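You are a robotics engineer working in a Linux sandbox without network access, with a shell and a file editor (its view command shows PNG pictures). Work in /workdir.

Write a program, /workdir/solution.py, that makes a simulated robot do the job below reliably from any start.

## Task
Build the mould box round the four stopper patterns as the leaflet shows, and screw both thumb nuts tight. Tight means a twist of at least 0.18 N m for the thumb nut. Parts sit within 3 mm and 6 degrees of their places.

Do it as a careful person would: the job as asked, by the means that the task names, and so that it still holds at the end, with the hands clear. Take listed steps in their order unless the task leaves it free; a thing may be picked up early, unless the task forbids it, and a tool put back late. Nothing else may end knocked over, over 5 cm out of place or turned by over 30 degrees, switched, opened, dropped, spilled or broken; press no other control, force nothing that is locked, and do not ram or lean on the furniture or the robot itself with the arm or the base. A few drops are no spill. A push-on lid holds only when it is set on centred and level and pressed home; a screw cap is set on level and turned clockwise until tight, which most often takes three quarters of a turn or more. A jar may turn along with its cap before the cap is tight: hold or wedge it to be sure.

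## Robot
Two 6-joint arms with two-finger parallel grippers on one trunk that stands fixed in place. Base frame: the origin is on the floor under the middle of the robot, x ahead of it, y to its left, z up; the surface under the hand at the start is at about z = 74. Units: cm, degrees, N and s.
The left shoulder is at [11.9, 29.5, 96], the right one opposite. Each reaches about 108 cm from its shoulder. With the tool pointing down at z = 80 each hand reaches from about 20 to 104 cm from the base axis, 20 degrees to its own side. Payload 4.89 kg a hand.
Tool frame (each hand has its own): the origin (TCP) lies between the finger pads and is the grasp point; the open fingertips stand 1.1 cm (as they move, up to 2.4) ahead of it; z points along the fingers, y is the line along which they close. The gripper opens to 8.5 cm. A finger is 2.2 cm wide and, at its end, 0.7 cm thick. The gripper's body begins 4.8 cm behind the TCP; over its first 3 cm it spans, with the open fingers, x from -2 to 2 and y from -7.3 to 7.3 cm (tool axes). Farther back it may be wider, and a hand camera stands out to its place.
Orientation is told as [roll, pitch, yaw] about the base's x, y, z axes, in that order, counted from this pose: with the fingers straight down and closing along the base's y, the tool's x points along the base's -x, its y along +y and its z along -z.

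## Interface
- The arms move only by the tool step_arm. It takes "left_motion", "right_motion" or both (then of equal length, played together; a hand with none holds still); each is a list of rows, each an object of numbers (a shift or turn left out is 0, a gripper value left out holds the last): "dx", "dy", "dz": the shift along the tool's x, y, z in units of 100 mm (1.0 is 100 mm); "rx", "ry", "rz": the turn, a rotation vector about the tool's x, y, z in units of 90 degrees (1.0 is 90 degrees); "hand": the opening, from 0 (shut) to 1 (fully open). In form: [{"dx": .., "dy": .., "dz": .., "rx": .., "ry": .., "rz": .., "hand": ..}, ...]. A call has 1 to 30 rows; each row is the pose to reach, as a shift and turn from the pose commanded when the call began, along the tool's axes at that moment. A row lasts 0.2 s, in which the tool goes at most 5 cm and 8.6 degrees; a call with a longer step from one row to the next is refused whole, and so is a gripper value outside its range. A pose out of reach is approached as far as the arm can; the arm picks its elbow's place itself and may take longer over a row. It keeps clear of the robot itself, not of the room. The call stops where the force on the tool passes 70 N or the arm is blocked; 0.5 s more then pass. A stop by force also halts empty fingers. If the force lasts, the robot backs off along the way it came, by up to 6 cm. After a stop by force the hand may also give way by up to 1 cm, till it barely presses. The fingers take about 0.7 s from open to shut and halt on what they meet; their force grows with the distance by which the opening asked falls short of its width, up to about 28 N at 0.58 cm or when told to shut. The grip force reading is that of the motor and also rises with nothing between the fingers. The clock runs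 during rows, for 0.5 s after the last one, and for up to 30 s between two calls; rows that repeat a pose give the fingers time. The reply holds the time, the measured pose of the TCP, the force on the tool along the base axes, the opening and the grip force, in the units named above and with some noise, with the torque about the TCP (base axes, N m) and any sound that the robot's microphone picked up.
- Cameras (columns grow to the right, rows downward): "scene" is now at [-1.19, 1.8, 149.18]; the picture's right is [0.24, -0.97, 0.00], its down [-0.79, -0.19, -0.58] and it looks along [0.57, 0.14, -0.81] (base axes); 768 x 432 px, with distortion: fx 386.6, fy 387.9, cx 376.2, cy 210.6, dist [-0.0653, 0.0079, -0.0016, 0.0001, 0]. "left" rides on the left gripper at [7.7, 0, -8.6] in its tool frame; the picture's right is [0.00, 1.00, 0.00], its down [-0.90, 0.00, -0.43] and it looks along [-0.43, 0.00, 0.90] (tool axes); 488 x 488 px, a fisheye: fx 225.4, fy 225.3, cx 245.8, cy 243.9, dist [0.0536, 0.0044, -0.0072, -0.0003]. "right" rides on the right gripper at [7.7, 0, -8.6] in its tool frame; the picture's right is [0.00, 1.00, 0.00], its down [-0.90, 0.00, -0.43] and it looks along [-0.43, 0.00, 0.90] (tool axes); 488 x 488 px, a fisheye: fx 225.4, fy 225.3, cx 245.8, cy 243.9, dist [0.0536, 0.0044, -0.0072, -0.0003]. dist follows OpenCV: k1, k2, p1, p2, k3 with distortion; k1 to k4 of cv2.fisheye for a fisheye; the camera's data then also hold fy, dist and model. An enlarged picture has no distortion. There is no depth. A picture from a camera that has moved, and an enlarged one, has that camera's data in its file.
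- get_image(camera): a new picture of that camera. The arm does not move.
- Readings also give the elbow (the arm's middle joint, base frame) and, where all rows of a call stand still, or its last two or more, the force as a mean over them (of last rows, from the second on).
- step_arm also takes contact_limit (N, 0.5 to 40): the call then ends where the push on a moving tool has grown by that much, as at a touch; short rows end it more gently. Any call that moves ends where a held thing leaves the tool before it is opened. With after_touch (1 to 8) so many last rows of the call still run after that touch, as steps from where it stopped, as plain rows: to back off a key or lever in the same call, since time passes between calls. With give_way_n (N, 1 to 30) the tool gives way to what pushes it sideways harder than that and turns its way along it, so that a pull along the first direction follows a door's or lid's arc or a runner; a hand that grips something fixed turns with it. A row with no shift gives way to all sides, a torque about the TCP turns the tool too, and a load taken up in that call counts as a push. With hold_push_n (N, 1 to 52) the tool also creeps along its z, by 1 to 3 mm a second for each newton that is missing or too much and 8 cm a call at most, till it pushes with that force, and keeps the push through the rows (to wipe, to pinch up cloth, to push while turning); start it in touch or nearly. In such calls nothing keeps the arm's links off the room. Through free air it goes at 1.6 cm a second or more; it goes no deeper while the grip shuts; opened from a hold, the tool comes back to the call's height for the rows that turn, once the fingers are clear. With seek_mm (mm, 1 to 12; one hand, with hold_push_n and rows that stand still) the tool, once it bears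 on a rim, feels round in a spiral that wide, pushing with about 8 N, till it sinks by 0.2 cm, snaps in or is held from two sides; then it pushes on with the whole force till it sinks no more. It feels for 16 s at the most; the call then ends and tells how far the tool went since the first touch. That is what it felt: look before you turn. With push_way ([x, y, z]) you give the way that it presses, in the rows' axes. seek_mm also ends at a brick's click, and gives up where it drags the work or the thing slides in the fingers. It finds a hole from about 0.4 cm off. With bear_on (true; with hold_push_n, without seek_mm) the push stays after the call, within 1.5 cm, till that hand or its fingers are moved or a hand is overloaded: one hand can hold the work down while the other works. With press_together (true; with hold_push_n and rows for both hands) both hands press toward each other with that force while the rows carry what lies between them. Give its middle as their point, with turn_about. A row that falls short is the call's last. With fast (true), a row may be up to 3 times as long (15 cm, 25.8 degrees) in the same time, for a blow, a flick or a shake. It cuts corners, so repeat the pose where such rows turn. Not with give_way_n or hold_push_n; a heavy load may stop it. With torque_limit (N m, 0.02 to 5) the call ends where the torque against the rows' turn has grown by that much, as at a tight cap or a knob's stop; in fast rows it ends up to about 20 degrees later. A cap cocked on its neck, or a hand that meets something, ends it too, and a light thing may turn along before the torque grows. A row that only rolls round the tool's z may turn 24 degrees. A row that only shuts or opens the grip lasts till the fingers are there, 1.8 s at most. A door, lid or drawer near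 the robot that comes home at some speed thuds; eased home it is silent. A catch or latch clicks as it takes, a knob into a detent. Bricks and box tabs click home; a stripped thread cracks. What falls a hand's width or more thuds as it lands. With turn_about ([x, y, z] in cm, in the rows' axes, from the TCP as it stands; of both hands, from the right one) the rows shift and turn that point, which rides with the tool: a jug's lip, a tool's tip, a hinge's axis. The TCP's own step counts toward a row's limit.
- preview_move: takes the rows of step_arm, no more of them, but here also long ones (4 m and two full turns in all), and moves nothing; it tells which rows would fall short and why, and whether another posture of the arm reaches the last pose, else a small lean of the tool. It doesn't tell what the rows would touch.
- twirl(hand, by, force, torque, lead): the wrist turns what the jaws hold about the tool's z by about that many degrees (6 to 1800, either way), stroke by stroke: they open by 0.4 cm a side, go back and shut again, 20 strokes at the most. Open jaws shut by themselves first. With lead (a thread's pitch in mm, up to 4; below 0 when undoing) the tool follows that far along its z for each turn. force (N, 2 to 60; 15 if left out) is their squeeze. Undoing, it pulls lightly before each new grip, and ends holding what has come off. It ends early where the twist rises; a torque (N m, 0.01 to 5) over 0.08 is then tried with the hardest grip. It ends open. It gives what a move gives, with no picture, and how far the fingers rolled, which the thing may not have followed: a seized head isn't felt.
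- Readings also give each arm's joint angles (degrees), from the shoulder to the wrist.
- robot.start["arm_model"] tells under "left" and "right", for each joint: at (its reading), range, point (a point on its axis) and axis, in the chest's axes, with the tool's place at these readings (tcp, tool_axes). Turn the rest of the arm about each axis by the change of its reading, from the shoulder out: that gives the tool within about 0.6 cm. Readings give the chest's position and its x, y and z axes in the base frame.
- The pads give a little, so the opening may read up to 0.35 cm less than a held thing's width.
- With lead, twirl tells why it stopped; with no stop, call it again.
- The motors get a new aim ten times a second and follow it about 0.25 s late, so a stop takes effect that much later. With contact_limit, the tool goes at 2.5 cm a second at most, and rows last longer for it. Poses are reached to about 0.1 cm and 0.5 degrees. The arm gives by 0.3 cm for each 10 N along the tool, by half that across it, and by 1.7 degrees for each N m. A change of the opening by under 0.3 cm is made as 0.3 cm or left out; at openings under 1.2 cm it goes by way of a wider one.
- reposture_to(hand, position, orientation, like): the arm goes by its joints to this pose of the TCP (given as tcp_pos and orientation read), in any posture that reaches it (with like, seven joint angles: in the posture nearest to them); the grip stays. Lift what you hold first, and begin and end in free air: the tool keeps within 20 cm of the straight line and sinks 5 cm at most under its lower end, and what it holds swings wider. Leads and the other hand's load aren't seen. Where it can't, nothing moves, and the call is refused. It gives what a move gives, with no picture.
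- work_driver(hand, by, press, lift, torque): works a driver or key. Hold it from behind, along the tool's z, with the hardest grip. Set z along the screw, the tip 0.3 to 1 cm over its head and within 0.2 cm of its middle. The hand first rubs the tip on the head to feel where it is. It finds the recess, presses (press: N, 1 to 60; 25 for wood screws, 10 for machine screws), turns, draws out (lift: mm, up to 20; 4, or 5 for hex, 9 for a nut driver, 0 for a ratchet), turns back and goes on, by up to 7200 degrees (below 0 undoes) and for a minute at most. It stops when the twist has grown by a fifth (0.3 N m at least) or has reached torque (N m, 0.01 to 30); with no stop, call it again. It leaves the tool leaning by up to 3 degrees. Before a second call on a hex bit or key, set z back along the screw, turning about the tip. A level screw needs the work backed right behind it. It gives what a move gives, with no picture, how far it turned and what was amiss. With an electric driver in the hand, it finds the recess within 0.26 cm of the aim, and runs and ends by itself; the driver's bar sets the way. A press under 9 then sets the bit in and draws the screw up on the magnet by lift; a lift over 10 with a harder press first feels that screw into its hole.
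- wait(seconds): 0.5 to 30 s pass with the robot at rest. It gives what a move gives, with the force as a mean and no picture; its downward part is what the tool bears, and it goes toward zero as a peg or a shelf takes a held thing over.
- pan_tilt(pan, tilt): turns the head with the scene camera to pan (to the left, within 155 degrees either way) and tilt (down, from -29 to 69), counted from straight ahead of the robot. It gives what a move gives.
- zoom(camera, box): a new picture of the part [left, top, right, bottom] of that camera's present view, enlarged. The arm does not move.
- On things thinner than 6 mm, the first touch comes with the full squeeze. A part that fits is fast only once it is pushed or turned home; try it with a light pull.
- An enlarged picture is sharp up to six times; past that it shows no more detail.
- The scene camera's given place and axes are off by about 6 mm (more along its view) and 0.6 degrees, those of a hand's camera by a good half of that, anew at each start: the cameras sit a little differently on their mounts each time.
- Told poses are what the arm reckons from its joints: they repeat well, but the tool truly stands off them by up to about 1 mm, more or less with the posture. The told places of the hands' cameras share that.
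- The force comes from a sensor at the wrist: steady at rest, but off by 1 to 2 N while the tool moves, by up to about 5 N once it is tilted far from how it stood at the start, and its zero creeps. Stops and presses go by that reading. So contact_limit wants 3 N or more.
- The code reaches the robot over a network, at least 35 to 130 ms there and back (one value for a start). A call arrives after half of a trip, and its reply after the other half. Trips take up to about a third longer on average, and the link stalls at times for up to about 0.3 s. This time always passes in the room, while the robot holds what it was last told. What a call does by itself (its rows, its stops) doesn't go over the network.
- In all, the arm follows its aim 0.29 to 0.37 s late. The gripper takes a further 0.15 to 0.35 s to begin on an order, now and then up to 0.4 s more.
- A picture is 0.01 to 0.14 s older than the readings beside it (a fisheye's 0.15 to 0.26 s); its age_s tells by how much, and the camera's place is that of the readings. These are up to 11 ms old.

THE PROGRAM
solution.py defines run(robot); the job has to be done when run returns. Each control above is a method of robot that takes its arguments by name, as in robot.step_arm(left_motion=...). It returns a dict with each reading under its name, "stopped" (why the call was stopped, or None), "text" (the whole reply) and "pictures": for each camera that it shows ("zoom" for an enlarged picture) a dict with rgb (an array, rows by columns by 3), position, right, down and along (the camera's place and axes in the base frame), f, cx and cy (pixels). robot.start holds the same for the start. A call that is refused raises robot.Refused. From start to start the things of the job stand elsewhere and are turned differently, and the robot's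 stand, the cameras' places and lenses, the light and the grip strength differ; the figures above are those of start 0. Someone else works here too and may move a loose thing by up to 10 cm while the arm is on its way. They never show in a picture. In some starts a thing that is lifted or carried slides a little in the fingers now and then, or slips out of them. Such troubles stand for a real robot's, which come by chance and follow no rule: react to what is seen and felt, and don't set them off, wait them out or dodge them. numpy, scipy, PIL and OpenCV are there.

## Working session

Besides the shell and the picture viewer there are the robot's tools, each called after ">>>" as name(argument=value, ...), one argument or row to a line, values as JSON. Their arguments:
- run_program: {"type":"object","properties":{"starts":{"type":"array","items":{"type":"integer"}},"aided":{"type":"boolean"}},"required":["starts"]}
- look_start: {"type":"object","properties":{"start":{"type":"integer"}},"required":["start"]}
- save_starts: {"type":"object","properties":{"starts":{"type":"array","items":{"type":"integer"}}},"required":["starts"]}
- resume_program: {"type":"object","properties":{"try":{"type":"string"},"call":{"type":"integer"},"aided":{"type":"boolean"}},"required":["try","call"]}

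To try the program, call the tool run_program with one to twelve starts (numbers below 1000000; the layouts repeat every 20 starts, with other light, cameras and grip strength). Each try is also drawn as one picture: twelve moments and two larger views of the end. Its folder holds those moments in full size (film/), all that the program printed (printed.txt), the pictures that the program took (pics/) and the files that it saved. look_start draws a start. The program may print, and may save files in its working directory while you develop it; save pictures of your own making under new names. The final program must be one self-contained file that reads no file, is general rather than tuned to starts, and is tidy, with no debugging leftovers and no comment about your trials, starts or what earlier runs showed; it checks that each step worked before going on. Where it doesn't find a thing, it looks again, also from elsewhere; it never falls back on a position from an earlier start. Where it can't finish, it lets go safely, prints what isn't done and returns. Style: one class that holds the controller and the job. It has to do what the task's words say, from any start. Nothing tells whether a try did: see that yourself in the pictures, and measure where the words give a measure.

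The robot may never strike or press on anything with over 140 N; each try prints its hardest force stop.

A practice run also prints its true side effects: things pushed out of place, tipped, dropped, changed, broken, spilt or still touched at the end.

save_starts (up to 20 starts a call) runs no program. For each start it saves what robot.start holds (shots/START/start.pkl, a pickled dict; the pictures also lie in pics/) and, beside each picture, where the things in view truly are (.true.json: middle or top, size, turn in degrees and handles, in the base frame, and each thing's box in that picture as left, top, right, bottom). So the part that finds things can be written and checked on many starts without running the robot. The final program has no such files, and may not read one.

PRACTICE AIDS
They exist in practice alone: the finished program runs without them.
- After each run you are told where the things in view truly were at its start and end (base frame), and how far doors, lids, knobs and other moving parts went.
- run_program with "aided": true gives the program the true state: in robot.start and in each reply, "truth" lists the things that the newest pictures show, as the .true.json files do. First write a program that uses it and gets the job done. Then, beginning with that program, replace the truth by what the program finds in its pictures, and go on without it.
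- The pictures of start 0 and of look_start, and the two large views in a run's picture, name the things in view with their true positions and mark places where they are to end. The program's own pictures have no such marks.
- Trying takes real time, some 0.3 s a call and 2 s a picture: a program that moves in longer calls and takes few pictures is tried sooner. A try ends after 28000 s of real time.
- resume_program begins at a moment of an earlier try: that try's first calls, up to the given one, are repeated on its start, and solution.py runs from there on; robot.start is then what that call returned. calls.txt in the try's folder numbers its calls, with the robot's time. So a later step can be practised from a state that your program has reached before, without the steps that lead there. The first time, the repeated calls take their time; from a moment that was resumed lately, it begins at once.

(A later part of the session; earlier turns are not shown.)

View /workdir/runs/002_start0/pics/002_zoom.png

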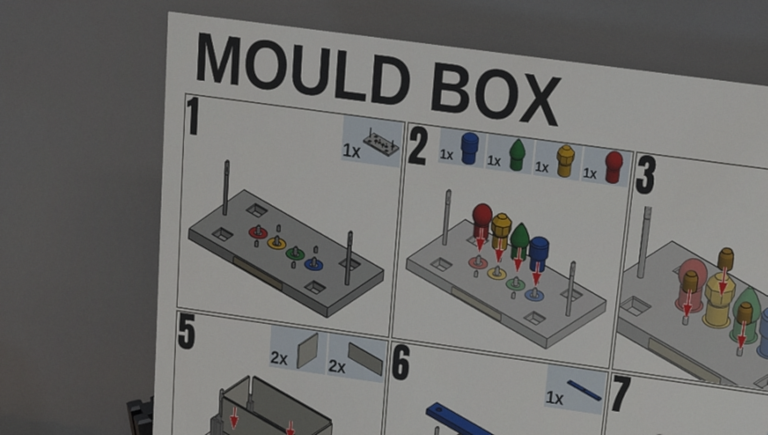

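View /workdir/runs/002_start0/pics/003_zoom.png

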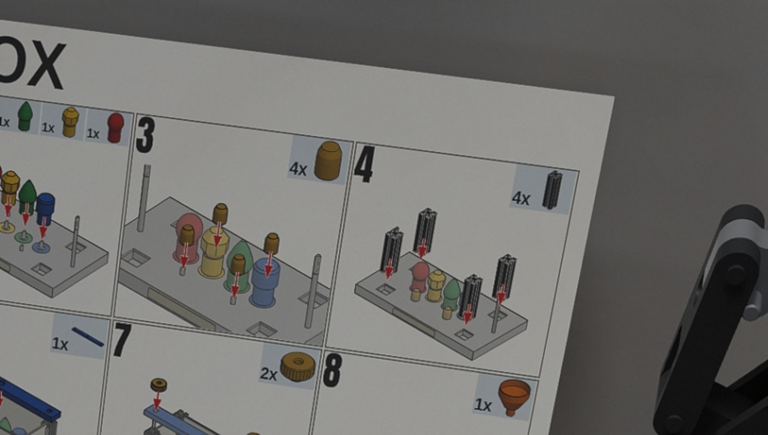

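View /workdir/runs/002_start0/pics/004_zoom.png

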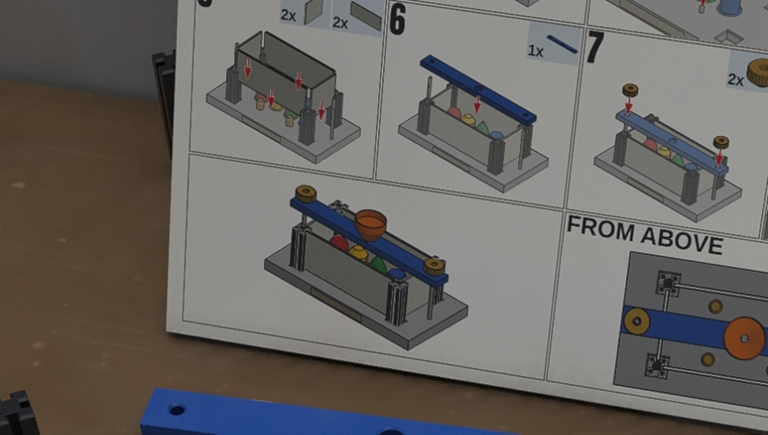

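View /workdir/runs/002_start0/pics/005_zoom.png

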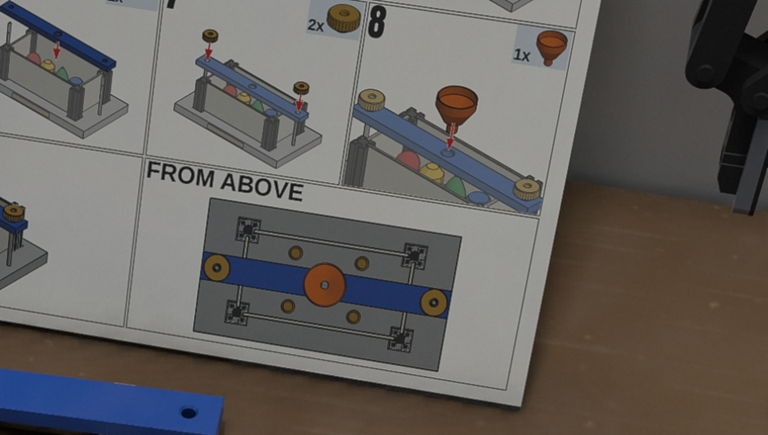

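View /workdir/runs/002_start0/pics/006_zoom.png

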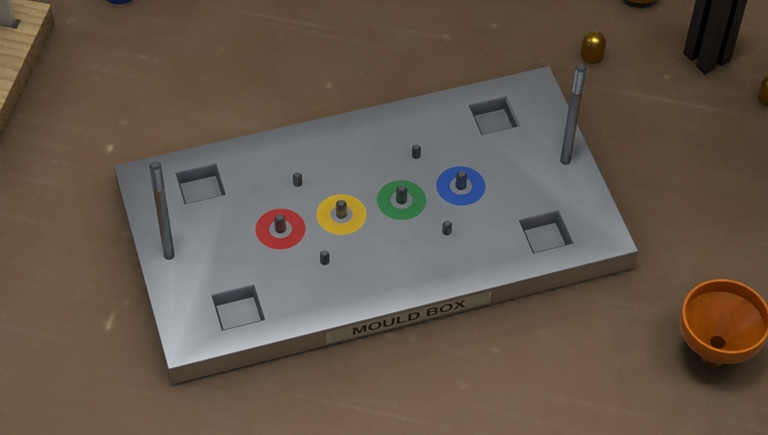

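View /workdir/runs/002_start0/pics/007_zoom.png

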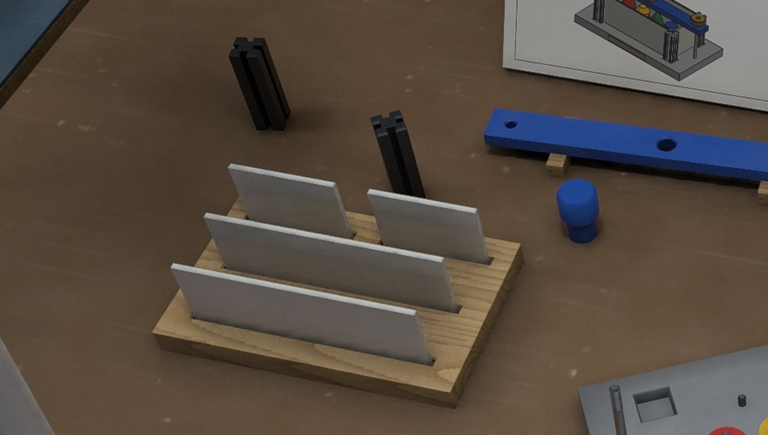

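View /workdir/runs/002_start0/pics/008_zoom.png

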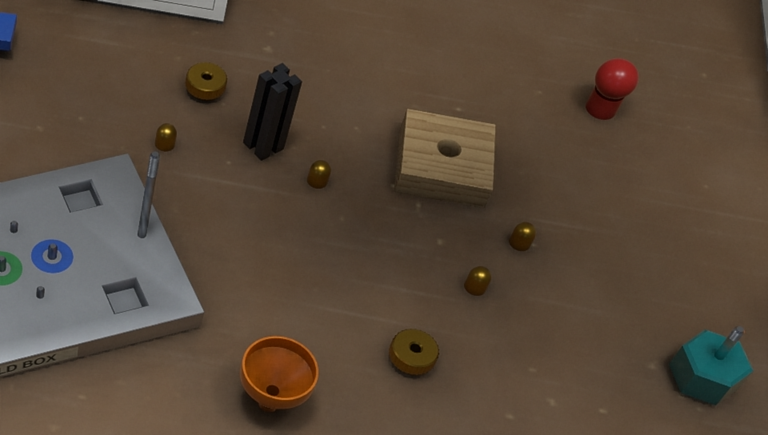

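View /workdir/runs/002_start0/pics/009_zoom.png

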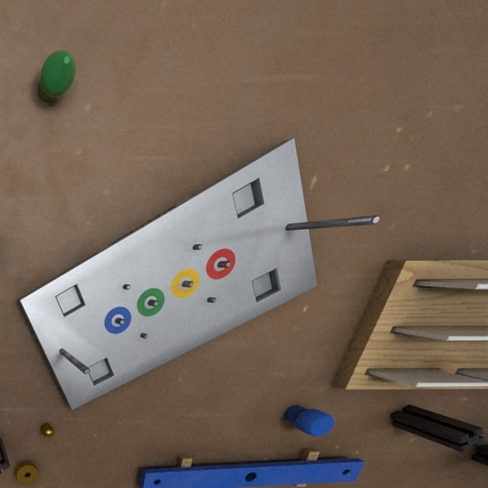

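```bash
cd /workdir; mkdir -p view; python3 - <<'EOF'
from PIL import Image
import pickle
for g in range(5):
    im=Image.new('RGB',(1536,864))
    for k in range(4):
        s=pickle.load(open(f'shots/{g*4+k}/start.pkl','rb'))
        im.paste(Image.fromarray(s['pictures']['scene']['rgb']),((k%2)*768,(k//2)*432))
    im.save(f'view/scenes{g}.png')
import json
for i in range(20):
    s=pickle.load(open(f'shots/{i}/start.pkl','rb'))
    print(i, s['left_tcp_pos'], s['left_orientation'], s['right_tcp_pos'], s['right_orientation'], s['head pan, tilt'], s['chest position'], s['pictures']['scene']['position'], s['pictures']['scene']['f'])
    seen={}
    for c in ['scene','left','right']:
        for t in json.load(open(f'shots/{i}/pics/000_{c}.true.json'))['things']:
            seen[(t['name'],tuple(t['centre']))]=t
    for k,t in sorted(seen.items()):
        print('   ',t['name'],t['centre'],t['size'],t['yaw'],t['tilt'],t['foot_top_z'], {k:v for k,v in t.items() if k not in('name','centre','size','yaw','tilt','foot_top_z','box')})
EOF
```

```text
0 [59.59, 52.32, 103.42] [0.0, 0.0, 0.0] [55.47, -7.76, 107.75] [0.0, 0.0, 0.1] [13.7, 54.2] [-0.0, -0.01, 96.0] [ -1.19   1.8  149.18] 386.6
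    ball stopper pattern [77.2, -24.7, 76.2] [2.8, 2.6, 4.5] 127.0 0 [74.0, 78.5] {}
    corner post [64.8, 46.2, 77.5] [2.0, 2.0, 7.0] 126.0 0 [74.0, 80.9] {}
    corner post [67.9, -1.9, 77.5] [2.0, 2.0, 7.0] -134.0 0 [74.0, 80.9] {}
    corner post [69.5, 58.6, 77.5] [2.0, 2.0, 7.0] 11.0 0 [74.0, 80.9] {}
    corner post [93.3, 48.5, 77.5] [2.0, 2.0, 7.0] 37.0 0 [74.0, 80.9] {}
    drum stopper pattern [64.5, 33.5, 76.0] [2.7, 2.6, 4.0] -28.0 0 [74.0, 77.9] {}
    faceted stopper pattern [35.1, -18.2, 76.2] [2.8, 2.8, 4.5] -7.0 0 [74.0, 78.5] {}
    locating dome [59.2, -16.6, 74.9] [1.4, 1.4, 1.8] -88.0 0 [74.0, 75.8] {}
    locating dome [63.6, -19.4, 74.9] [1.4, 1.4, 1.8] -20.0 0 [74.0, 75.8] {}
    locating dome [65.7, -5.9, 74.9] [1.4, 1.4, 1.8] 92.0 0 [74.0, 75.8] {}
    locating dome [66.5, 4.7, 74.9] [1.4, 1.4, 1.8] 164.0 0 [74.0, 75.8] {}
    long wall [50.2, 46.4, 77.5] [15.9, 0.4, 6.0] -90.0 0 [74.5, 80.5] {}
    long wall [54.6, 46.4, 77.5] [15.9, 0.4, 6.0] -90.0 0 [74.5, 80.5] {}
    mould box base [51.1, 14.5, 78.8] [25.6, 13.6, 9.7] -59.0 0 [74.0, 83.7] {}
    pointed stopper pattern [35.0, 1.4, 76.5] [2.7, 2.6, 5.0] 45.0 0 [74.0, 79.0] {}
    short wall [59.0, 51.2, 77.5] [7.3, 0.4, 6.0] -90.0 0 [74.5, 80.5] {}
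1 [68.76, 31.89, 106.66] [0.0, 0.0, 0.0] [70.23, -27.88, 103.06] [0.0, 0.0, 0.0] [4.6, 46.2] [0.01, -0.0, 96.02] [ -0.19   0.68 150.3 ] 331.7
    ball stopper pattern [63.8, -17.0, 76.2] [2.8, 2.6, 4.5] -6.0 0 [74.0, 78.5] {}
    corner post [57.3, 16.3, 77.5] [2.0, 2.0, 7.0] 52.0 0 [74.0, 80.9] {}
    corner post [86.6, 23.0, 77.5] [2.0, 2.0, 7.0] -56.0 0 [74.0, 80.9] {}
    corner post [86.8, 40.9, 77.5] [2.0, 2.0, 7.0] 166.0 0 [74.0, 80.9] {}
    corner post [89.9, 28.1, 77.5] [2.0, 2.0, 7.0] -91.0 0 [74.0, 80.9] {}
    drum stopper pattern [67.3, -9.7, 76.0] [2.7, 2.6, 4.0] 86.0 0 [74.0, 77.9] {}
    faceted stopper pattern [76.6, -14.1, 76.2] [2.8, 2.8, 4.5] -30.0 0 [74.0, 78.5] {}
    locating dome [55.3, -0.1, 74.9] [1.4, 1.4, 1.8] -90.0 0 [74.0, 75.8] {}
    locating dome [68.5, -22.3, 74.9] [1.4, 1.4, 1.8] -168.0 0 [74.0, 75.8] {}
    locating dome [69.9, -30.7, 74.9] [1.4, 1.4, 1.8] -149.0 0 [74.0, 75.8] {}
    locating dome [87.7, -11.6, 74.9] [1.4, 1.4, 1.8] 137.0 0 [74.0, 75.8] {}
    long wall [64.7, 33.6, 77.5] [15.9, 0.4, 6.0] -65.0 0 [74.5, 80.5] {}
    long wall [68.7, 35.5, 77.5] [15.9, 0.4, 6.0] -65.0 0 [74.5, 80.5] {}
    mould box base [72.5, 7.9, 78.8] [25.6, 13.6, 9.7] -99.0 0 [74.0, 83.7] {}
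    pointed stopper pattern [93.9, -19.4, 76.5] [2.7, 2.6, 5.0] -101.0 0 [74.0, 79.0] {}
    short wall [70.7, 41.7, 77.5] [7.3, 0.4, 6.0] -65.0 0 [74.5, 80.5] {}
2 [53.17, 17.76, 107.86] [0.0, 0.0, 0.1] [63.69, -32.62, 108.52] [0.0, 0.0, 0.1] [8.0, 48.0] [-0.01, -0.02, 96.01] [ -0.41   1.14 150.04] 329.0
    ball stopper pattern [86.6, -19.1, 76.2] [2.8, 2.6, 4.5] -20.0 0 [74.0, 78.5] {}
    corner post [77.1, 10.4, 77.5] [2.0, 2.0, 7.0] -62.0 0 [74.0, 80.9] {}
    corner post [77.7, -4.0, 77.5] [2.0, 2.0, 7.0] -116.0 0 [74.0, 80.9] {}
    corner post [92.2, 29.7, 77.5] [2.0, 2.0, 7.0] -67.0 0 [74.0, 80.9] {}
    corner post [97.6, 28.0, 77.5] [2.0, 2.0, 7.0] 109.0 0 [74.0, 80.9] {}
    drum stopper pattern [70.6, -32.2, 76.0] [2.7, 2.6, 4.0] -136.0 0 [74.0, 77.9] {}
    faceted stopper pattern [79.3, -14.8, 76.2] [2.8, 2.8, 4.5] -47.0 0 [74.0, 78.5] {}
    locating dome [53.5, -31.3, 74.9] [1.4, 1.4, 1.8] 95.0 0 [74.0, 75.8] {}
    locating dome [59.7, -28.4, 74.9] [1.4, 1.4, 1.8] 24.0 0 [74.0, 75.8] {}
    locating dome [95.6, -29.9, 74.9] [1.4, 1.4, 1.8] 9.0 0 [74.0, 75.8] {}
    long wall [56.0, 33.9, 77.5] [15.9, 0.4, 6.0] -102.0 0 [74.5, 80.5] {}
    long wall [60.3, 33.0, 77.5] [15.9, 0.4, 6.0] -102.0 0 [74.5, 80.5] {}
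    mould box base [58.6, 4.9, 78.8] [25.6, 13.6, 9.7] -9.0 0 [74.0, 83.7] {}
    pointed stopper pattern [63.6, -22.6, 76.5] [2.7, 2.6, 5.0] 24.0 0 [74.0, 79.0] {}
    short wall [63.7, 27.4, 77.5] [7.3, 0.4, 6.0] -102.0 0 [74.5, 80.5] {}
    short wall [65.6, 36.8, 77.5] [7.3, 0.4, 6.0] -102.0 0 [74.5, 80.5] {}
3 [51.41, 37.55, 111.29] [0.0, 0.1, -0.1] [54.92, -11.25, 102.63] [0.0, 0.0, 0.0] [8.3, 50.7] [-0.01, 0.0, 96.0] [ -0.68   1.15 149.66] 351.1
    ball stopper pattern [57.9, -31.1, 76.2] [2.8, 2.6, 4.5] -151.0 0 [74.0, 78.5] {}
    corner post [39.2, 19.6, 77.5] [2.0, 2.0, 7.0] -39.0 0 [74.0, 80.9] {}
    corner post [43.4, 31.8, 77.5] [2.0, 2.0, 7.0] -89.0 0 [74.0, 80.9] {}
    corner post [72.9, 24.6, 77.5] [2.0, 2.0, 7.0] -25.0 0 [74.0, 80.9] {}
    corner post [84.8, 46.9, 77.5] [2.0, 2.0, 7.0] -104.0 0 [74.0, 80.9] {}
    drum stopper pattern [45.8, -13.2, 76.0] [2.7, 2.6, 4.0] 24.0 0 [74.0, 77.9] {}
    faceted stopper pattern [52.3, -8.0, 76.2] [2.8, 2.8, 4.5] -11.0 0 [74.0, 78.5] {}
    locating dome [40.3, 10.7, 74.9] [1.4, 1.4, 1.8] -16.0 0 [74.0, 75.8] {}
    locating dome [40.5, -13.0, 74.9] [1.4, 1.4, 1.8] 2.0 0 [74.0, 75.8] {}
    locating dome [46.6, 9.6, 74.9] [1.4, 1.4, 1.8] -125.0 0 [74.0, 75.8] {}
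    locating dome [57.4, -6.2, 74.9] [1.4, 1.4, 1.8] -109.0 0 [74.0, 75.8] {}
    long wall [55.1, 41.3, 77.5] [15.9, 0.4, 6.0] -86.0 0 [74.5, 80.5] {}
    long wall [59.5, 41.6, 77.5] [15.9, 0.4, 6.0] -86.0 0 [74.5, 80.5] {}
    mould box base [59.6, 10.8, 78.8] [25.6, 13.6, 9.7] -90.0 0 [74.0, 83.7] {}
    pointed stopper pattern [37.2, 3.6, 76.5] [2.7, 2.6, 5.0] 1.0 0 [74.0, 79.0] {}
    short wall [63.6, 46.7, 77.5] [7.3, 0.4, 6.0] -86.0 0 [74.5, 80.5] {}
4 [63.16, 38.78, 109.97] [0.0, 0.0, 0.0] [55.55, -7.49, 105.21] [0.0, 0.0, 0.0] [5.7, 47.5] [0.01, -0.01, 96.0] [ -0.33   0.83 150.11] 369.5
    ball stopper pattern [63.4, -26.0, 76.2] [2.8, 2.6, 4.5] 3.0 0 [74.0, 78.5] {}
    corner post [51.4, 33.3, 77.5] [2.0, 2.0, 7.0] 70.0 0 [74.0, 80.9] {}
    corner post [76.4, 5.8, 77.5] [2.0, 2.0, 7.0] -178.0 0 [74.0, 80.9] {}
    corner post [86.7, 41.8, 77.5] [2.0, 2.0, 7.0] 158.0 0 [74.0, 80.9] {}
    corner post [95.9, 45.8, 77.5] [2.0, 2.0, 7.0] -136.0 0 [74.0, 80.9] {}
    drum stopper pattern [80.5, -9.0, 76.0] [2.7, 2.6, 4.0] 69.0 0 [74.0, 77.9] {}
    faceted stopper pattern [50.9, 17.7, 76.2] [2.8, 2.8, 4.5] -168.0 0 [74.0, 78.5] {}
    locating dome [68.2, -16.9, 74.9] [1.4, 1.4, 1.8] 20.0 0 [74.0, 75.8] {}
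    locating dome [74.8, -1.8, 74.9] [1.4, 1.4, 1.8] 72.0 0 [74.0, 75.8] {}
    locating dome [81.4, -1.2, 74.9] [1.4, 1.4, 1.8] 103.0 0 [74.0, 75.8] {}
    locating dome [87.5, -17.5, 74.9] [1.4, 1.4, 1.8] -84.0 0 [74.0, 75.8] {}
    long wall [68.0, 40.4, 77.5] [15.9, 0.4, 6.0] -78.0 0 [74.5, 80.5] {}
    long wall [72.3, 41.3, 77.5] [15.9, 0.4, 6.0] -78.0 0 [74.5, 80.5] {}
    mould box base [67.0, 14.5, 78.8] [25.6, 13.6, 9.7] -90.0 0 [74.0, 83.7] {}
    pointed stopper pattern [59.7, -1.6, 76.5] [2.7, 2.6, 5.0] -158.0 0 [74.0, 79.0] {}
    short wall [75.6, 46.9, 77.5] [7.3, 0.4, 6.0] -78.0 0 [74.5, 80.5] {}
5 [57.03, 19.84, 104.94] [0.0, 0.0, 0.0] [49.36, -26.51, 105.28] [0.0, 0.0, 0.0] [-4.1, 40.8] [-0.0, 0.0, 96.0] [  0.27  -0.64 151.14] 391.3
    ball stopper pattern [85.2, -26.9, 76.2] [2.8, 2.6, 4.5] -108.0 0 [74.0, 78.5] {}
    corner post [57.0, 19.4, 77.5] [2.0, 2.0, 7.0] 36.0 0 [74.0, 80.9] {}
    corner post [78.9, -2.8, 77.5] [2.0, 2.0, 7.0] 101.0 0 [74.0, 80.9] {}
    corner post [81.8, 41.2, 77.5] [2.0, 2.0, 7.0] -19.0 0 [74.0, 80.9] {}
    corner post [82.3, 14.9, 77.5] [2.0, 2.0, 7.0] -164.0 0 [74.0, 80.9] {}
    drum stopper pattern [65.9, -17.3, 76.0] [2.7, 2.6, 4.0] -128.0 0 [74.0, 77.9] {}
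    faceted stopper pattern [65.4, -23.7, 76.2] [2.8, 2.8, 4.5] 83.0 0 [74.0, 78.5] {}
    locating dome [71.1, -14.3, 74.9] [1.4, 1.4, 1.8] -162.0 0 [74.0, 75.8] {}
    locating dome [72.1, -33.7, 74.9] [1.4, 1.4, 1.8] 105.0 0 [74.0, 75.8] {}
    locating dome [82.0, -14.5, 74.9] [1.4, 1.4, 1.8] 86.0 0 [74.0, 75.8] {}
    locating dome [98.4, -32.4, 74.9] [1.4, 1.4, 1.8] -142.0 0 [74.0, 75.8] {}
    long wall [68.8, 27.0, 77.5] [15.9, 0.4, 6.0] -90.0 0 [74.5, 80.5] {}
    long wall [73.2, 27.0, 77.5] [15.9, 0.4, 6.0] -90.0 0 [74.5, 80.5] {}
    mould box base [60.5, 3.6, 78.8] [25.6, 13.6, 9.7] 154.0 0 [74.0, 83.7] {}
    pointed stopper pattern [57.0, -33.4, 76.5] [2.7, 2.6, 5.0] 106.0 0 [74.0, 79.0] {}
    short wall [77.6, 31.8, 77.5] [7.3, 0.4, 6.0] -90.0 0 [74.5, 80.5] {}
6 [50.18, 35.74, 110.25] [0.0, 0.0, 0.0] [53.37, -17.18, 110.42] [0.0, 0.0, 0.0] [8.4, 51.1] [-0.01, 0.0, 95.98] [ -0.72   1.17 149.61] 389.5
    ball stopper pattern [52.0, 1.1, 76.2] [2.8, 2.6, 4.5] 147.0 0 [74.0, 78.5] {}
    corner post [35.5, 22.6, 77.5] [2.0, 2.0, 7.0] -45.0 0 [74.0, 80.9] {}
    corner post [50.2, 40.1, 77.5] [2.0, 2.0, 7.0] -76.0 0 [74.0, 80.9] {}
    corner post [78.4, 41.8, 77.5] [2.0, 2.0, 7.0] -174.0 0 [74.0, 80.9] {}
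    corner post [85.8, 47.6, 77.5] [2.0, 2.0, 7.0] -12.0 0 [74.0, 80.9] {}
    drum stopper pattern [59.7, -18.6, 76.0] [2.7, 2.6, 4.0] 64.0 0 [74.0, 77.9] {}
    faceted stopper pattern [49.6, -24.5, 76.2] [2.8, 2.8, 4.5] -103.0 0 [74.0, 78.5] {}
    locating dome [56.3, -26.2, 74.9] [1.4, 1.4, 1.8] 165.0 0 [74.0, 75.8] {}
    locating dome [57.3, -14.3, 74.9] [1.4, 1.4, 1.8] -118.0 0 [74.0, 75.8] {}
    locating dome [82.9, -16.0, 74.9] [1.4, 1.4, 1.8] 150.0 0 [74.0, 75.8] {}
    locating dome [84.1, -12.2, 74.9] [1.4, 1.4, 1.8] -138.0 0 [74.0, 75.8] {}
    long wall [57.8, 43.4, 77.5] [15.9, 0.4, 6.0] -93.0 0 [74.5, 80.5] {}
    long wall [62.2, 43.2, 77.5] [15.9, 0.4, 6.0] -93.0 0 [74.5, 80.5] {}
    mould box base [55.0, 17.5, 78.8] [25.6, 13.6, 9.7] -156.0 0 [74.0, 83.7] {}
    pointed stopper pattern [65.9, 1.9, 76.5] [2.7, 2.6, 5.0] 22.0 0 [74.0, 79.0] {}
    short wall [66.8, 47.8, 77.5] [7.3, 0.4, 6.0] -93.0 0 [74.5, 80.5] {}
7 [55.14, 27.2, 103.4] [0.0, 0.0, 0.0] [56.54, -21.09, 101.59] [0.1, 0.0, 0.0] [5.2, 49.4] [0.0, -0.01, 96.02] [ -0.5    0.74 149.85] 360.1
    ball stopper pattern [66.0, -39.6, 76.2] [2.8, 2.6, 4.5] -157.0 0 [74.0, 78.5] {}
    corner post [44.7, 28.9, 77.5] [2.0, 2.0, 7.0] -87.0 0 [74.0, 80.9] {}
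    corner post [63.0, 14.7, 77.5] [2.0, 2.0, 7.0] 6.0 0 [74.0, 80.9] {}
    corner post [63.2, 49.8, 77.5] [2.0, 2.0, 7.0] 71.0 0 [74.0, 80.9] {}
    corner post [89.9, 30.2, 77.5] [2.0, 2.0, 7.0] 26.0 0 [74.0, 80.9] {}
    drum stopper pattern [61.3, -31.4, 76.0] [2.7, 2.6, 4.0] 156.0 0 [74.0, 77.9] {}
    faceted stopper pattern [58.5, -19.2, 76.2] [2.8, 2.8, 4.5] -129.0 0 [74.0, 78.5] {}
    locating dome [42.2, -0.5, 74.9] [1.4, 1.4, 1.8] -54.0 0 [74.0, 75.8] {}
    locating dome [43.3, -31.2, 74.9] [1.4, 1.4, 1.8] -139.0 0 [74.0, 75.8] {}
    locating dome [77.5, -10.6, 74.9] [1.4, 1.4, 1.8] 103.0 0 [74.0, 75.8] {}
    locating dome [80.4, -29.3, 74.9] [1.4, 1.4, 1.8] 141.0 0 [74.0, 75.8] {}
    long wall [58.1, 31.7, 77.5] [15.9, 0.4, 6.0] -88.0 0 [74.5, 80.5] {}
    long wall [62.5, 31.8, 77.5] [15.9, 0.4, 6.0] -88.0 0 [74.5, 80.5] {}
    mould box base [52.3, 5.5, 78.8] [25.6, 13.6, 9.7] 89.0 0 [74.0, 83.7] {}
    pointed stopper pattern [79.2, -17.3, 76.5] [2.7, 2.6, 5.0] -59.0 0 [74.0, 79.0] {}
    short wall [66.7, 36.7, 77.5] [7.3, 0.4, 6.0] -88.0 0 [74.5, 80.5] {}
8 [63.99, 26.36, 110.42] [0.0, 0.0, 0.0] [50.07, -25.18, 109.5] [0.0, 0.0, 0.0] [-1.6, 51.9] [-0.0, -0.01, 96.02] [ -0.72  -0.22 149.51] 313.7
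    ball stopper pattern [80.4, -36.6, 76.2] [2.8, 2.6, 4.5] 166.0 0 [74.0, 78.5] {}
    corner post [69.3, 26.0, 77.5] [2.0, 2.0, 7.0] 155.0 0 [74.0, 80.9] {}
    corner post [69.6, 17.3, 77.5] [2.0, 2.0, 7.0] 170.0 0 [74.0, 80.9] {}
    corner post [73.4, 44.4, 77.5] [2.0, 2.0, 7.0] -53.0 0 [74.0, 80.9] {}
    corner post [74.3, 37.6, 77.5] [2.0, 2.0, 7.0] 121.0 0 [74.0, 80.9] {}
    drum stopper pattern [48.8, -27.0, 76.0] [2.7, 2.6, 4.0] 152.0 0 [74.0, 77.9] {}
    faceted stopper pattern [53.5, -44.7, 76.2] [2.8, 2.8, 4.5] 13.0 0 [74.0, 78.5] {}
    locating dome [53.2, -28.8, 74.9] [1.4, 1.4, 1.8] -169.0 0 [74.0, 75.8] {}
    locating dome [59.5, -27.8, 74.9] [1.4, 1.4, 1.8] 2.0 0 [74.0, 75.8] {}
    locating dome [71.5, -6.5, 74.9] [1.4, 1.4, 1.8] 88.0 0 [74.0, 75.8] {}
    locating dome [81.8, -29.5, 74.9] [1.4, 1.4, 1.8] -55.0 0 [74.0, 75.8] {}
    long wall [49.9, 24.0, 77.5] [15.9, 0.4, 6.0] -68.0 0 [74.5, 80.5] {}
    long wall [54.0, 25.7, 77.5] [15.9, 0.4, 6.0] -68.0 0 [74.5, 80.5] {}
    mould box base [54.1, -5.4, 78.8] [25.6, 13.6, 9.7] -157.0 0 [74.0, 83.7] {}
    pointed stopper pattern [44.3, -32.6, 76.5] [2.7, 2.6, 5.0] -47.0 0 [74.0, 79.0] {}
    short wall [56.3, 31.8, 77.5] [7.3, 0.4, 6.0] -68.0 0 [74.5, 80.5] {}
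9 [51.22, 31.8, 101.32] [0.0, 0.0, 0.0] [55.56, -7.45, 107.52] [0.0, -0.1, 0.0] [7.5, 48.5] [-0.0, -0.01, 96.01] [ -0.45   1.07 149.98] 350.3
    ball stopper pattern [58.4, -12.0, 76.2] [2.8, 2.6, 4.5] 108.0 0 [74.0, 78.5] {}
    corner post [72.4, 51.0, 77.5] [2.0, 2.0, 7.0] -147.0 0 [74.0, 80.9] {}
    corner post [87.6, 44.3, 77.5] [2.0, 2.0, 7.0] -119.0 0 [74.0, 80.9] {}
    corner post [100.3, 38.8, 77.5] [2.0, 2.0, 7.0] 132.0 0 [74.0, 80.9] {}
    corner post [107.3, 43.8, 77.5] [2.0, 2.0, 7.0] 159.0 0 [74.0, 80.9] {}
    drum stopper pattern [58.1, -0.7, 76.0] [2.7, 2.6, 4.0] -24.0 0 [74.0, 77.9] {}
    faceted stopper pattern [81.6, 15.4, 76.2] [2.8, 2.8, 4.5] -3.0 0 [74.0, 78.5] {}
    locating dome [54.3, -17.9, 74.9] [1.4, 1.4, 1.8] -126.0 0 [74.0, 75.8] {}
    locating dome [75.5, -30.0, 74.9] [1.4, 1.4, 1.8] -23.0 0 [74.0, 75.8] {}
    locating dome [75.8, -19.5, 74.9] [1.4, 1.4, 1.8] -55.0 0 [74.0, 75.8] {}
    locating dome [76.4, 7.9, 74.9] [1.4, 1.4, 1.8] 150.0 0 [74.0, 75.8] {}
    long wall [67.6, 37.1, 77.5] [15.9, 0.4, 6.0] -91.0 0 [74.5, 80.5] {}
    long wall [72.0, 37.0, 77.5] [15.9, 0.4, 6.0] -91.0 0 [74.5, 80.5] {}
    mould box base [56.0, 17.3, 78.8] [25.6, 13.6, 9.7] 4.0 0 [74.0, 83.7] {}
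    pointed stopper pattern [70.6, 5.9, 76.5] [2.7, 2.6, 5.0] -32.0 0 [74.0, 79.0] {}
    short wall [76.5, 41.7, 77.5] [7.3, 0.4, 6.0] -91.0 0 [74.5, 80.5] {}
10 [67.56, 23.38, 103.96] [0.0, 0.0, -0.1] [56.92, -32.27, 109.75] [0.0, 0.0, 0.0] [-6.8, 46.4] [0.01, -0.01, 96.0] [ -0.24  -1.   150.28] 346.8
    ball stopper pattern [53.8, -31.2, 76.2] [2.8, 2.6, 4.5] -79.0 0 [74.0, 78.5] {}
    corner post [58.2, -5.3, 77.5] [2.0, 2.0, 7.0] 156.0 0 [74.0, 80.9] {}
    corner post [61.3, 35.2, 77.5] [2.0, 2.0, 7.0] -121.0 0 [74.0, 80.9] {}
    corner post [91.1, 30.7, 77.5] [2.0, 2.0, 7.0] -82.0 0 [74.0, 80.9] {}
    corner post [103.5, 25.8, 77.5] [2.0, 2.0, 7.0] -24.0 0 [74.0, 80.9] {}
    drum stopper pattern [81.2, -24.7, 76.0] [2.7, 2.6, 4.0] 73.0 0 [74.0, 77.9] {}
    faceted stopper pattern [52.9, -38.4, 76.2] [2.8, 2.8, 4.5] 161.0 0 [74.0, 78.5] {}
    locating dome [76.8, -19.2, 74.9] [1.4, 1.4, 1.8] -136.0 0 [74.0, 75.8] {}
    locating dome [80.3, -14.4, 74.9] [1.4, 1.4, 1.8] 17.0 0 [74.0, 75.8] {}
    locating dome [81.0, -9.6, 74.9] [1.4, 1.4, 1.8] 14.0 0 [74.0, 75.8] {}
    long wall [71.2, 29.4, 77.5] [15.9, 0.4, 6.0] -110.0 0 [74.5, 80.5] {}
    long wall [75.4, 27.9, 77.5] [15.9, 0.4, 6.0] -110.0 0 [74.5, 80.5] {}
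    mould box base [71.1, 1.2, 78.8] [25.6, 13.6, 9.7] -87.0 0 [74.0, 83.7] {}
    pointed stopper pattern [67.6, -25.7, 76.5] [2.7, 2.6, 5.0] -119.0 0 [74.0, 79.0] {}
    short wall [77.9, 21.9, 77.5] [7.3, 0.4, 6.0] -110.0 0 [74.5, 80.5] {}
    short wall [81.1, 30.9, 77.5] [7.3, 0.4, 6.0] -110.0 0 [74.5, 80.5] {}
11 [51.99, 21.07, 110.85] [0.0, 0.0, 0.1] [54.57, -12.88, 110.9] [0.0, 0.0, 0.0] [5.3, 49.1] [-0.0, -0.0, 95.99] [ -0.47   0.76 149.9 ] 354.4
    ball stopper pattern [78.0, -13.5, 76.2] [2.8, 2.6, 4.5] -104.0 0 [74.0, 78.5] {}
    corner post [52.7, 22.0, 77.5] [2.0, 2.0, 7.0] -82.0 0 [74.0, 80.9] {}
    corner post [56.0, 31.9, 77.5] [2.0, 2.0, 7.0] 109.0 0 [74.0, 80.9] {}
    corner post [84.9, 36.3, 77.5] [2.0, 2.0, 7.0] 30.0 0 [74.0, 80.9] {}
    corner post [85.3, 46.2, 77.5] [2.0, 2.0, 7.0] -117.0 0 [74.0, 80.9] {}
    drum stopper pattern [91.2, -25.9, 76.0] [2.7, 2.6, 4.0] -173.0 0 [74.0, 77.9] {}
    faceted stopper pattern [50.8, 4.5, 76.2] [2.8, 2.8, 4.5] 39.0 0 [74.0, 78.5] {}
    locating dome [67.2, -27.8, 74.9] [1.4, 1.4, 1.8] 158.0 0 [74.0, 75.8] {}
    locating dome [67.2, -18.8, 74.9] [1.4, 1.4, 1.8] 172.0 0 [74.0, 75.8] {}
    locating dome [71.0, -29.1, 74.9] [1.4, 1.4, 1.8] -103.0 0 [74.0, 75.8] {}
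    long wall [63.9, 36.2, 77.5] [15.9, 0.4, 6.0] -84.0 0 [74.5, 80.5] {}
    long wall [68.3, 36.6, 77.5] [15.9, 0.4, 6.0] -84.0 0 [74.5, 80.5] {}
    mould box base [68.9, 11.0, 78.8] [25.6, 13.6, 9.7] -97.0 0 [74.0, 83.7] {}
    pointed stopper pattern [68.8, -8.8, 76.5] [2.7, 2.6, 5.0] 42.0 0 [74.0, 79.0] {}
    short wall [72.2, 41.9, 77.5] [7.3, 0.4, 6.0] -84.0 0 [74.5, 80.5] {}
    short wall [73.1, 32.3, 77.5] [7.3, 0.4, 6.0] -84.0 0 [74.5, 80.5] {}
12 [66.92, 22.33, 104.71] [0.0, 0.0, 0.0] [62.93, -35.34, 111.77] [0.0, 0.0, 0.0] [7.6, 53.3] [-0.0, 0.0, 96.0] [ -0.94   1.03 149.31] 323.3
    ball stopper pattern [84.7, -22.8, 76.2] [2.8, 2.6, 4.5] -41.0 0 [74.0, 78.5] {}
    corner post [59.9, -4.5, 77.5] [2.0, 2.0, 7.0] 159.0 0 [74.0, 80.9] {}
    corner post [67.3, 41.6, 77.5] [2.0, 2.0, 7.0] -116.0 0 [74.0, 80.9] {}
    corner post [73.5, 26.1, 77.5] [2.0, 2.0, 7.0] 147.0 0 [74.0, 80.9] {}
    corner post [80.3, 42.6, 77.5] [2.0, 2.0, 7.0] 28.0 0 [74.0, 80.9] {}
    drum stopper pattern [57.4, -9.2, 76.0] [2.7, 2.6, 4.0] 7.0 0 [74.0, 77.9] {}
    faceted stopper pattern [37.7, -33.0, 76.2] [2.8, 2.8, 4.5] 140.0 0 [74.0, 78.5] {}
    locating dome [46.3, -22.0, 74.9] [1.4, 1.4, 1.8] -45.0 0 [74.0, 75.8] {}
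    locating dome [61.6, -9.0, 74.9] [1.4, 1.4, 1.8] -71.0 0 [74.0, 75.8] {}
    locating dome [63.2, -36.8, 74.9] [1.4, 1.4, 1.8] 168.0 0 [74.0, 75.8] {}
    locating dome [66.4, -0.1, 74.9] [1.4, 1.4, 1.8] -63.0 0 [74.0, 75.8] {}
    long wall [52.4, 40.2, 77.5] [15.9, 0.4, 6.0] -83.0 0 [74.5, 80.5] {}
    long wall [56.7, 40.7, 77.5] [15.9, 0.4, 6.0] -83.0 0 [74.5, 80.5] {}
    mould box base [47.9, 7.9, 78.8] [25.6, 13.6, 9.7] -8.0 0 [74.0, 83.7] {}
    pointed stopper pattern [60.4, -17.3, 76.5] [2.7, 2.6, 5.0] -141.0 0 [74.0, 79.0] {}
    short wall [60.5, 46.0, 77.5] [7.3, 0.4, 6.0] -83.0 0 [74.5, 80.5] {}
13 [58.9, 28.45, 102.48] [0.0, 0.0, 0.0] [52.08, -20.66, 105.91] [0.0, 0.1, 0.0] [5.7, 49.2] [0.0, 0.01, 96.03] [ -0.49   0.81 149.87] 356.6
    ball stopper pattern [94.4, -32.7, 76.2] [2.8, 2.6, 4.5] 30.0 0 [74.0, 78.5] {}
    corner post [52.1, 24.8, 77.5] [2.0, 2.0, 7.0] -170.0 0 [74.0, 80.9] {}
    corner post [54.0, 11.7, 77.5] [2.0, 2.0, 7.0] -62.0 0 [74.0, 80.9] {}
    corner post [79.0, 43.0, 77.5] [2.0, 2.0, 7.0] 165.0 0 [74.0, 80.9] {}
    corner post [89.9, 41.6, 77.5] [2.0, 2.0, 7.0] 84.0 0 [74.0, 80.9] {}
    drum stopper pattern [52.1, 4.8, 76.0] [2.7, 2.6, 4.0] 165.0 0 [74.0, 77.9] {}
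    faceted stopper pattern [73.5, -13.6, 76.2] [2.8, 2.8, 4.5] 106.0 0 [74.0, 78.5] {}
    locating dome [53.8, -32.7, 74.9] [1.4, 1.4, 1.8] 60.0 0 [74.0, 75.8] {}
    locating dome [66.0, -20.9, 74.9] [1.4, 1.4, 1.8] 36.0 0 [74.0, 75.8] {}
    locating dome [73.4, -29.7, 74.9] [1.4, 1.4, 1.8] 78.0 0 [74.0, 75.8] {}
    locating dome [80.4, -37.2, 74.9] [1.4, 1.4, 1.8] -153.0 0 [74.0, 75.8] {}
    long wall [65.1, 36.0, 77.5] [15.9, 0.4, 6.0] -88.0 0 [74.5, 80.5] {}
    long wall [69.4, 36.2, 77.5] [15.9, 0.4, 6.0] -88.0 0 [74.5, 80.5] {}
    mould box base [70.2, 4.9, 78.8] [25.6, 13.6, 9.7] -89.0 0 [74.0, 83.7] {}
    pointed stopper pattern [81.3, -19.8, 76.5] [2.7, 2.6, 5.0] 136.0 0 [74.0, 79.0] {}
    short wall [73.7, 41.1, 77.5] [7.3, 0.4, 6.0] -88.0 0 [74.5, 80.5] {}
14 [66.77, 26.84, 105.57] [0.0, 0.0, 0.0] [50.71, -23.95, 110.14] [0.0, 0.0, 0.0] [0.2, 51.5] [0.03, 0.02, 96.0] [-6.8000e-01  3.0000e-02  1.4956e+02] 347.0
    ball stopper pattern [70.2, -21.0, 76.2] [2.8, 2.6, 4.5] 51.0 0 [74.0, 78.5] {}
    corner post [35.7, 13.9, 77.5] [2.0, 2.0, 7.0] -83.0 0 [74.0, 80.9] {}
    corner post [72.3, 45.4, 77.5] [2.0, 2.0, 7.0] -134.0 0 [74.0, 80.9] {}
    corner post [77.0, 37.5, 77.5] [2.0, 2.0, 7.0] 69.0 0 [74.0, 80.9] {}
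    corner post [88.9, 34.0, 77.5] [2.0, 2.0, 7.0] 58.0 0 [74.0, 80.9] {}
    drum stopper pattern [47.4, -20.0, 76.0] [2.7, 2.6, 4.0] 19.0 0 [74.0, 77.9] {}
    faceted stopper pattern [58.8, -16.2, 76.2] [2.8, 2.8, 4.5] -173.0 0 [74.0, 78.5] {}
    locating dome [47.3, -8.0, 74.9] [1.4, 1.4, 1.8] -132.0 0 [74.0, 75.8] {}
    locating dome [59.1, -22.4, 74.9] [1.4, 1.4, 1.8] 60.0 0 [74.0, 75.8] {}
    locating dome [63.4, -21.8, 74.9] [1.4, 1.4, 1.8] -163.0 0 [74.0, 75.8] {}
    locating dome [80.5, -17.7, 74.9] [1.4, 1.4, 1.8] -145.0 0 [74.0, 75.8] {}
    long wall [51.9, 29.0, 77.5] [15.9, 0.4, 6.0] -88.0 0 [74.5, 80.5] {}
    long wall [56.3, 29.1, 77.5] [15.9, 0.4, 6.0] -88.0 0 [74.5, 80.5] {}
    mould box base [57.6, 3.8, 78.8] [25.6, 13.6, 9.7] -92.0 0 [74.0, 83.7] {}
    pointed stopper pattern [52.7, -15.9, 76.5] [2.7, 2.6, 5.0] -150.0 0 [74.0, 79.0] {}
    short wall [60.5, 34.1, 77.5] [7.3, 0.4, 6.0] -88.0 0 [74.5, 80.5] {}
15 [64.99, 37.93, 104.0] [0.0, 0.0, 0.0] [54.86, -11.6, 106.45] [0.0, 0.0, 0.0] [-1.3, 50.0] [-0.03, -0.02, 95.99] [ -0.52  -0.19 149.77] 331.2
    ball stopper pattern [62.9, 9.0, 76.2] [2.8, 2.6, 4.5] 175.0 0 [74.0, 78.5] {}
    corner post [42.3, 30.7, 77.5] [2.0, 2.0, 7.0] -166.0 0 [74.0, 80.9] {}
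    corner post [69.7, 22.2, 77.5] [2.0, 2.0, 7.0] 171.0 0 [74.0, 80.9] {}
    corner post [78.7, 45.5, 77.5] [2.0, 2.0, 7.0] 122.0 0 [74.0, 80.9] {}
    corner post [91.9, 49.6, 77.5] [2.0, 2.0, 7.0] 89.0 0 [74.0, 80.9] {}
    drum stopper pattern [54.8, -33.2, 76.0] [2.7, 2.6, 4.0] 87.0 0 [74.0, 77.9] {}
    faceted stopper pattern [71.6, -4.2, 76.2] [2.8, 2.8, 4.5] 123.0 0 [74.0, 78.5] {}
    locating dome [37.4, -16.1, 74.9] [1.4, 1.4, 1.8] -151.0 0 [74.0, 75.8] {}
    locating dome [44.8, -12.9, 74.9] [1.4, 1.4, 1.8] -8.0 0 [74.0, 75.8] {}
    locating dome [49.2, -22.2, 74.9] [1.4, 1.4, 1.8] 46.0 0 [74.0, 75.8] {}
    locating dome [68.1, 4.9, 74.9] [1.4, 1.4, 1.8] 51.0 0 [74.0, 75.8] {}
    long wall [63.1, 40.4, 77.5] [15.9, 0.4, 6.0] -98.0 0 [74.5, 80.5] {}
    long wall [67.4, 39.8, 77.5] [15.9, 0.4, 6.0] -98.0 0 [74.5, 80.5] {}
    mould box base [49.6, 12.5, 78.8] [25.6, 13.6, 9.7] -83.0 0 [74.0, 83.7] {}
    pointed stopper pattern [63.9, -21.1, 76.5] [2.7, 2.6, 5.0] 72.0 0 [74.0, 79.0] {}
    short wall [72.4, 43.9, 77.5] [7.3, 0.4, 6.0] -98.0 0 [74.5, 80.5] {}
16 [55.83, 23.9, 108.69] [-0.1, 0.1, 0.1] [52.05, -20.85, 103.62] [0.1, -0.1, -0.1] [2.5, 48.5] [0.01, 0.01, 96.01] [ -0.39   0.37 149.98] 391.7
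    ball stopper pattern [60.0, -6.8, 76.2] [2.8, 2.6, 4.5] -55.0 0 [74.0, 78.5] {}
    corner post [54.4, 20.5, 77.5] [2.0, 2.0, 7.0] 141.0 0 [74.0, 80.9] {}
    corner post [64.3, 24.3, 77.5] [2.0, 2.0, 7.0] 105.0 0 [74.0, 80.9] {}
    corner post [76.7, 45.1, 77.5] [2.0, 2.0, 7.0] 19.0 0 [74.0, 80.9] {}
    corner post [93.1, 33.7, 77.5] [2.0, 2.0, 7.0] -54.0 0 [74.0, 80.9] {}
    drum stopper pattern [52.7, -28.2, 76.0] [2.7, 2.6, 4.0] 52.0 0 [74.0, 77.9] {}
    faceted stopper pattern [57.7, -15.8, 76.2] [2.8, 2.8, 4.5] 119.0 0 [74.0, 78.5] {}
    locating dome [76.5, -19.2, 74.9] [1.4, 1.4, 1.8] -105.0 0 [74.0, 75.8] {}
    locating dome [87.8, -32.9, 74.9] [1.4, 1.4, 1.8] -88.0 0 [74.0, 75.8] {}
    locating dome [88.2, -19.6, 74.9] [1.4, 1.4, 1.8] 22.0 0 [74.0, 75.8] {}
    locating dome [89.0, -24.8, 74.9] [1.4, 1.4, 1.8] 32.0 0 [74.0, 75.8] {}
    long wall [68.8, 27.0, 77.5] [15.9, 0.4, 6.0] -90.0 0 [74.5, 80.5] {}
    long wall [73.2, 27.0, 77.5] [15.9, 0.4, 6.0] -90.0 0 [74.5, 80.5] {}
    mould box base [64.5, 7.0, 78.8] [25.6, 13.6, 9.7] -175.0 0 [74.0, 83.7] {}
    pointed stopper pattern [63.9, -22.4, 76.5] [2.7, 2.6, 5.0] -27.0 0 [74.0, 79.0] {}
    short wall [77.6, 31.8, 77.5] [7.3, 0.4, 6.0] -90.0 0 [74.5, 80.5] {}
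17 [57.54, 37.66, 101.75] [0.0, 0.0, 0.0] [56.03, -3.02, 107.29] [0.0, 0.0, 0.0] [9.7, 49.2] [0.01, -0.01, 96.0] [ -0.56   1.37 149.87] 369.2
    ball stopper pattern [95.4, -7.5, 76.2] [2.8, 2.6, 4.5] 70.0 0 [74.0, 78.5] {}
    corner post [52.4, 41.8, 77.5] [2.0, 2.0, 7.0] -139.0 0 [74.0, 80.9] {}
    corner post [56.2, 29.3, 77.5] [2.0, 2.0, 7.0] -174.0 0 [74.0, 80.9] {}
    corner post [76.3, 28.0, 77.5] [2.0, 2.0, 7.0] -10.0 0 [74.0, 80.9] {}
    corner post [98.7, 49.4, 77.5] [2.0, 2.0, 7.0] -19.0 0 [74.0, 80.9] {}
    drum stopper pattern [51.4, 5.3, 76.0] [2.7, 2.6, 4.0] 134.0 0 [74.0, 77.9] {}
    faceted stopper pattern [51.4, 25.8, 76.2] [2.8, 2.8, 4.5] -107.0 0 [74.0, 78.5] {}
    locating dome [53.0, 16.9, 74.9] [1.4, 1.4, 1.8] -169.0 0 [74.0, 75.8] {}
    locating dome [57.6, -9.0, 74.9] [1.4, 1.4, 1.8] -178.0 0 [74.0, 75.8] {}
    locating dome [72.9, -7.4, 74.9] [1.4, 1.4, 1.8] 159.0 0 [74.0, 75.8] {}
    locating dome [82.8, 3.9, 74.9] [1.4, 1.4, 1.8] 72.0 0 [74.0, 75.8] {}
    long wall [66.2, 47.0, 77.5] [15.9, 0.4, 6.0] -103.0 0 [74.5, 80.5] {}
    long wall [70.5, 46.0, 77.5] [15.9, 0.4, 6.0] -103.0 0 [74.5, 80.5] {}
    mould box base [67.0, 19.5, 78.8] [25.6, 13.6, 9.7] -90.0 0 [74.0, 83.7] {}
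    pointed stopper pattern [80.4, -5.1, 76.5] [2.7, 2.6, 5.0] -115.0 0 [74.0, 79.0] {}
    short wall [75.8, 49.7, 77.5] [7.3, 0.4, 6.0] -103.0 0 [74.5, 80.5] {}
18 [67.55, 29.31, 107.16] [0.0, 0.0, 0.0] [60.08, -25.54, 112.05] [0.0, 0.0, 0.0] [3.0, 49.4] [-0.01, -0.01, 96.0] [ -0.48   0.42 149.84] 329.0
    ball stopper pattern [73.8, -41.2, 76.2] [2.8, 2.6, 4.5] -99.0 0 [74.0, 78.5] {}
    corner post [53.1, 22.9, 77.5] [2.0, 2.0, 7.0] 101.0 0 [74.0, 80.9] {}
    corner post [80.9, 20.1, 77.5] [2.0, 2.0, 7.0] 145.0 0 [74.0, 80.9] {}
    corner post [88.0, 26.0, 77.5] [2.0, 2.0, 7.0] -107.0 0 [74.0, 80.9] {}
    corner post [95.4, 40.2, 77.5] [2.0, 2.0, 7.0] 170.0 0 [74.0, 80.9] {}
    drum stopper pattern [92.1, -25.2, 76.0] [2.7, 2.6, 4.0] 146.0 0 [74.0, 77.9] {}
    faceted stopper pattern [72.1, -31.6, 76.2] [2.8, 2.8, 4.5] 107.0 0 [74.0, 78.5] {}
    locating dome [68.0, -26.8, 74.9] [1.4, 1.4, 1.8] -35.0 0 [74.0, 75.8] {}
    locating dome [72.4, -16.6, 74.9] [1.4, 1.4, 1.8] -149.0 0 [74.0, 75.8] {}
    locating dome [73.4, -22.5, 74.9] [1.4, 1.4, 1.8] 146.0 0 [74.0, 75.8] {}
    locating dome [81.0, -18.7, 74.9] [1.4, 1.4, 1.8] -118.0 0 [74.0, 75.8] {}
    long wall [62.7, 27.9, 77.5] [15.9, 0.4, 6.0] -95.0 0 [74.5, 80.5] {}
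    long wall [67.1, 27.5, 77.5] [15.9, 0.4, 6.0] -95.0 0 [74.5, 80.5] {}
    mould box base [62.1, 0.3, 78.8] [25.6, 13.6, 9.7] 81.0 0 [74.0, 83.7] {}
    pointed stopper pattern [50.4, -19.2, 76.5] [2.7, 2.6, 5.0] -110.0 0 [74.0, 79.0] {}
    short wall [71.9, 31.9, 77.5] [7.3, 0.4, 6.0] -95.0 0 [74.5, 80.5] {}
19 [49.07, 33.83, 106.64] [0.1, 0.0, 0.1] [58.15, -16.66, 103.66] [-0.1, 0.0, 0.1] [15.2, 52.0] [-0.01, -0.01, 96.0] [ -1.     2.06 149.49] 305.9
    ball stopper pattern [42.6, 16.9, 76.2] [2.8, 2.6, 4.5] -20.0 0 [74.0, 78.5] {}
    corner post [59.7, 33.8, 77.5] [2.0, 2.0, 7.0] -115.0 0 [74.0, 80.9] {}
    corner post [68.4, 35.8, 77.5] [2.0, 2.0, 7.0] -69.0 0 [74.0, 80.9] {}
    corner post [70.6, 45.8, 77.5] [2.0, 2.0, 7.0] 37.0 0 [74.0, 80.9] {}
    corner post [76.4, 55.8, 77.5] [2.0, 2.0, 7.0] 173.0 0 [74.0, 80.9] {}
    drum stopper pattern [46.4, -18.3, 76.0] [2.7, 2.6, 4.0] -174.0 0 [74.0, 77.9] {}
    faceted stopper pattern [72.4, -26.5, 76.2] [2.8, 2.8, 4.5] -28.0 0 [74.0, 78.5] {}
    locating dome [47.1, -2.4, 74.9] [1.4, 1.4, 1.8] 86.0 0 [74.0, 75.8] {}
    locating dome [55.5, -2.1, 74.9] [1.4, 1.4, 1.8] -11.0 0 [74.0, 75.8] {}
    locating dome [64.3, -9.5, 74.9] [1.4, 1.4, 1.8] 15.0 0 [74.0, 75.8] {}
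    locating dome [71.6, -4.5, 74.9] [1.4, 1.4, 1.8] 171.0 0 [74.0, 75.8] {}
    long wall [50.1, 52.2, 77.5] [15.9, 0.4, 6.0] -106.0 0 [74.5, 80.5] {}
    long wall [54.3, 50.9, 77.5] [15.9, 0.4, 6.0] -106.0 0 [74.5, 80.5] {}
    mould box base [62.8, 14.3, 78.8] [25.6, 13.6, 9.7] 78.0 0 [74.0, 83.7] {}
    pointed stopper pattern [52.7, -10.6, 76.5] [2.7, 2.6, 5.0] -86.0 0 [74.0, 79.0] {}
    short wall [59.9, 54.3, 77.5] [7.3, 0.4, 6.0] -106.0 0 [74.5, 80.5] {}
```

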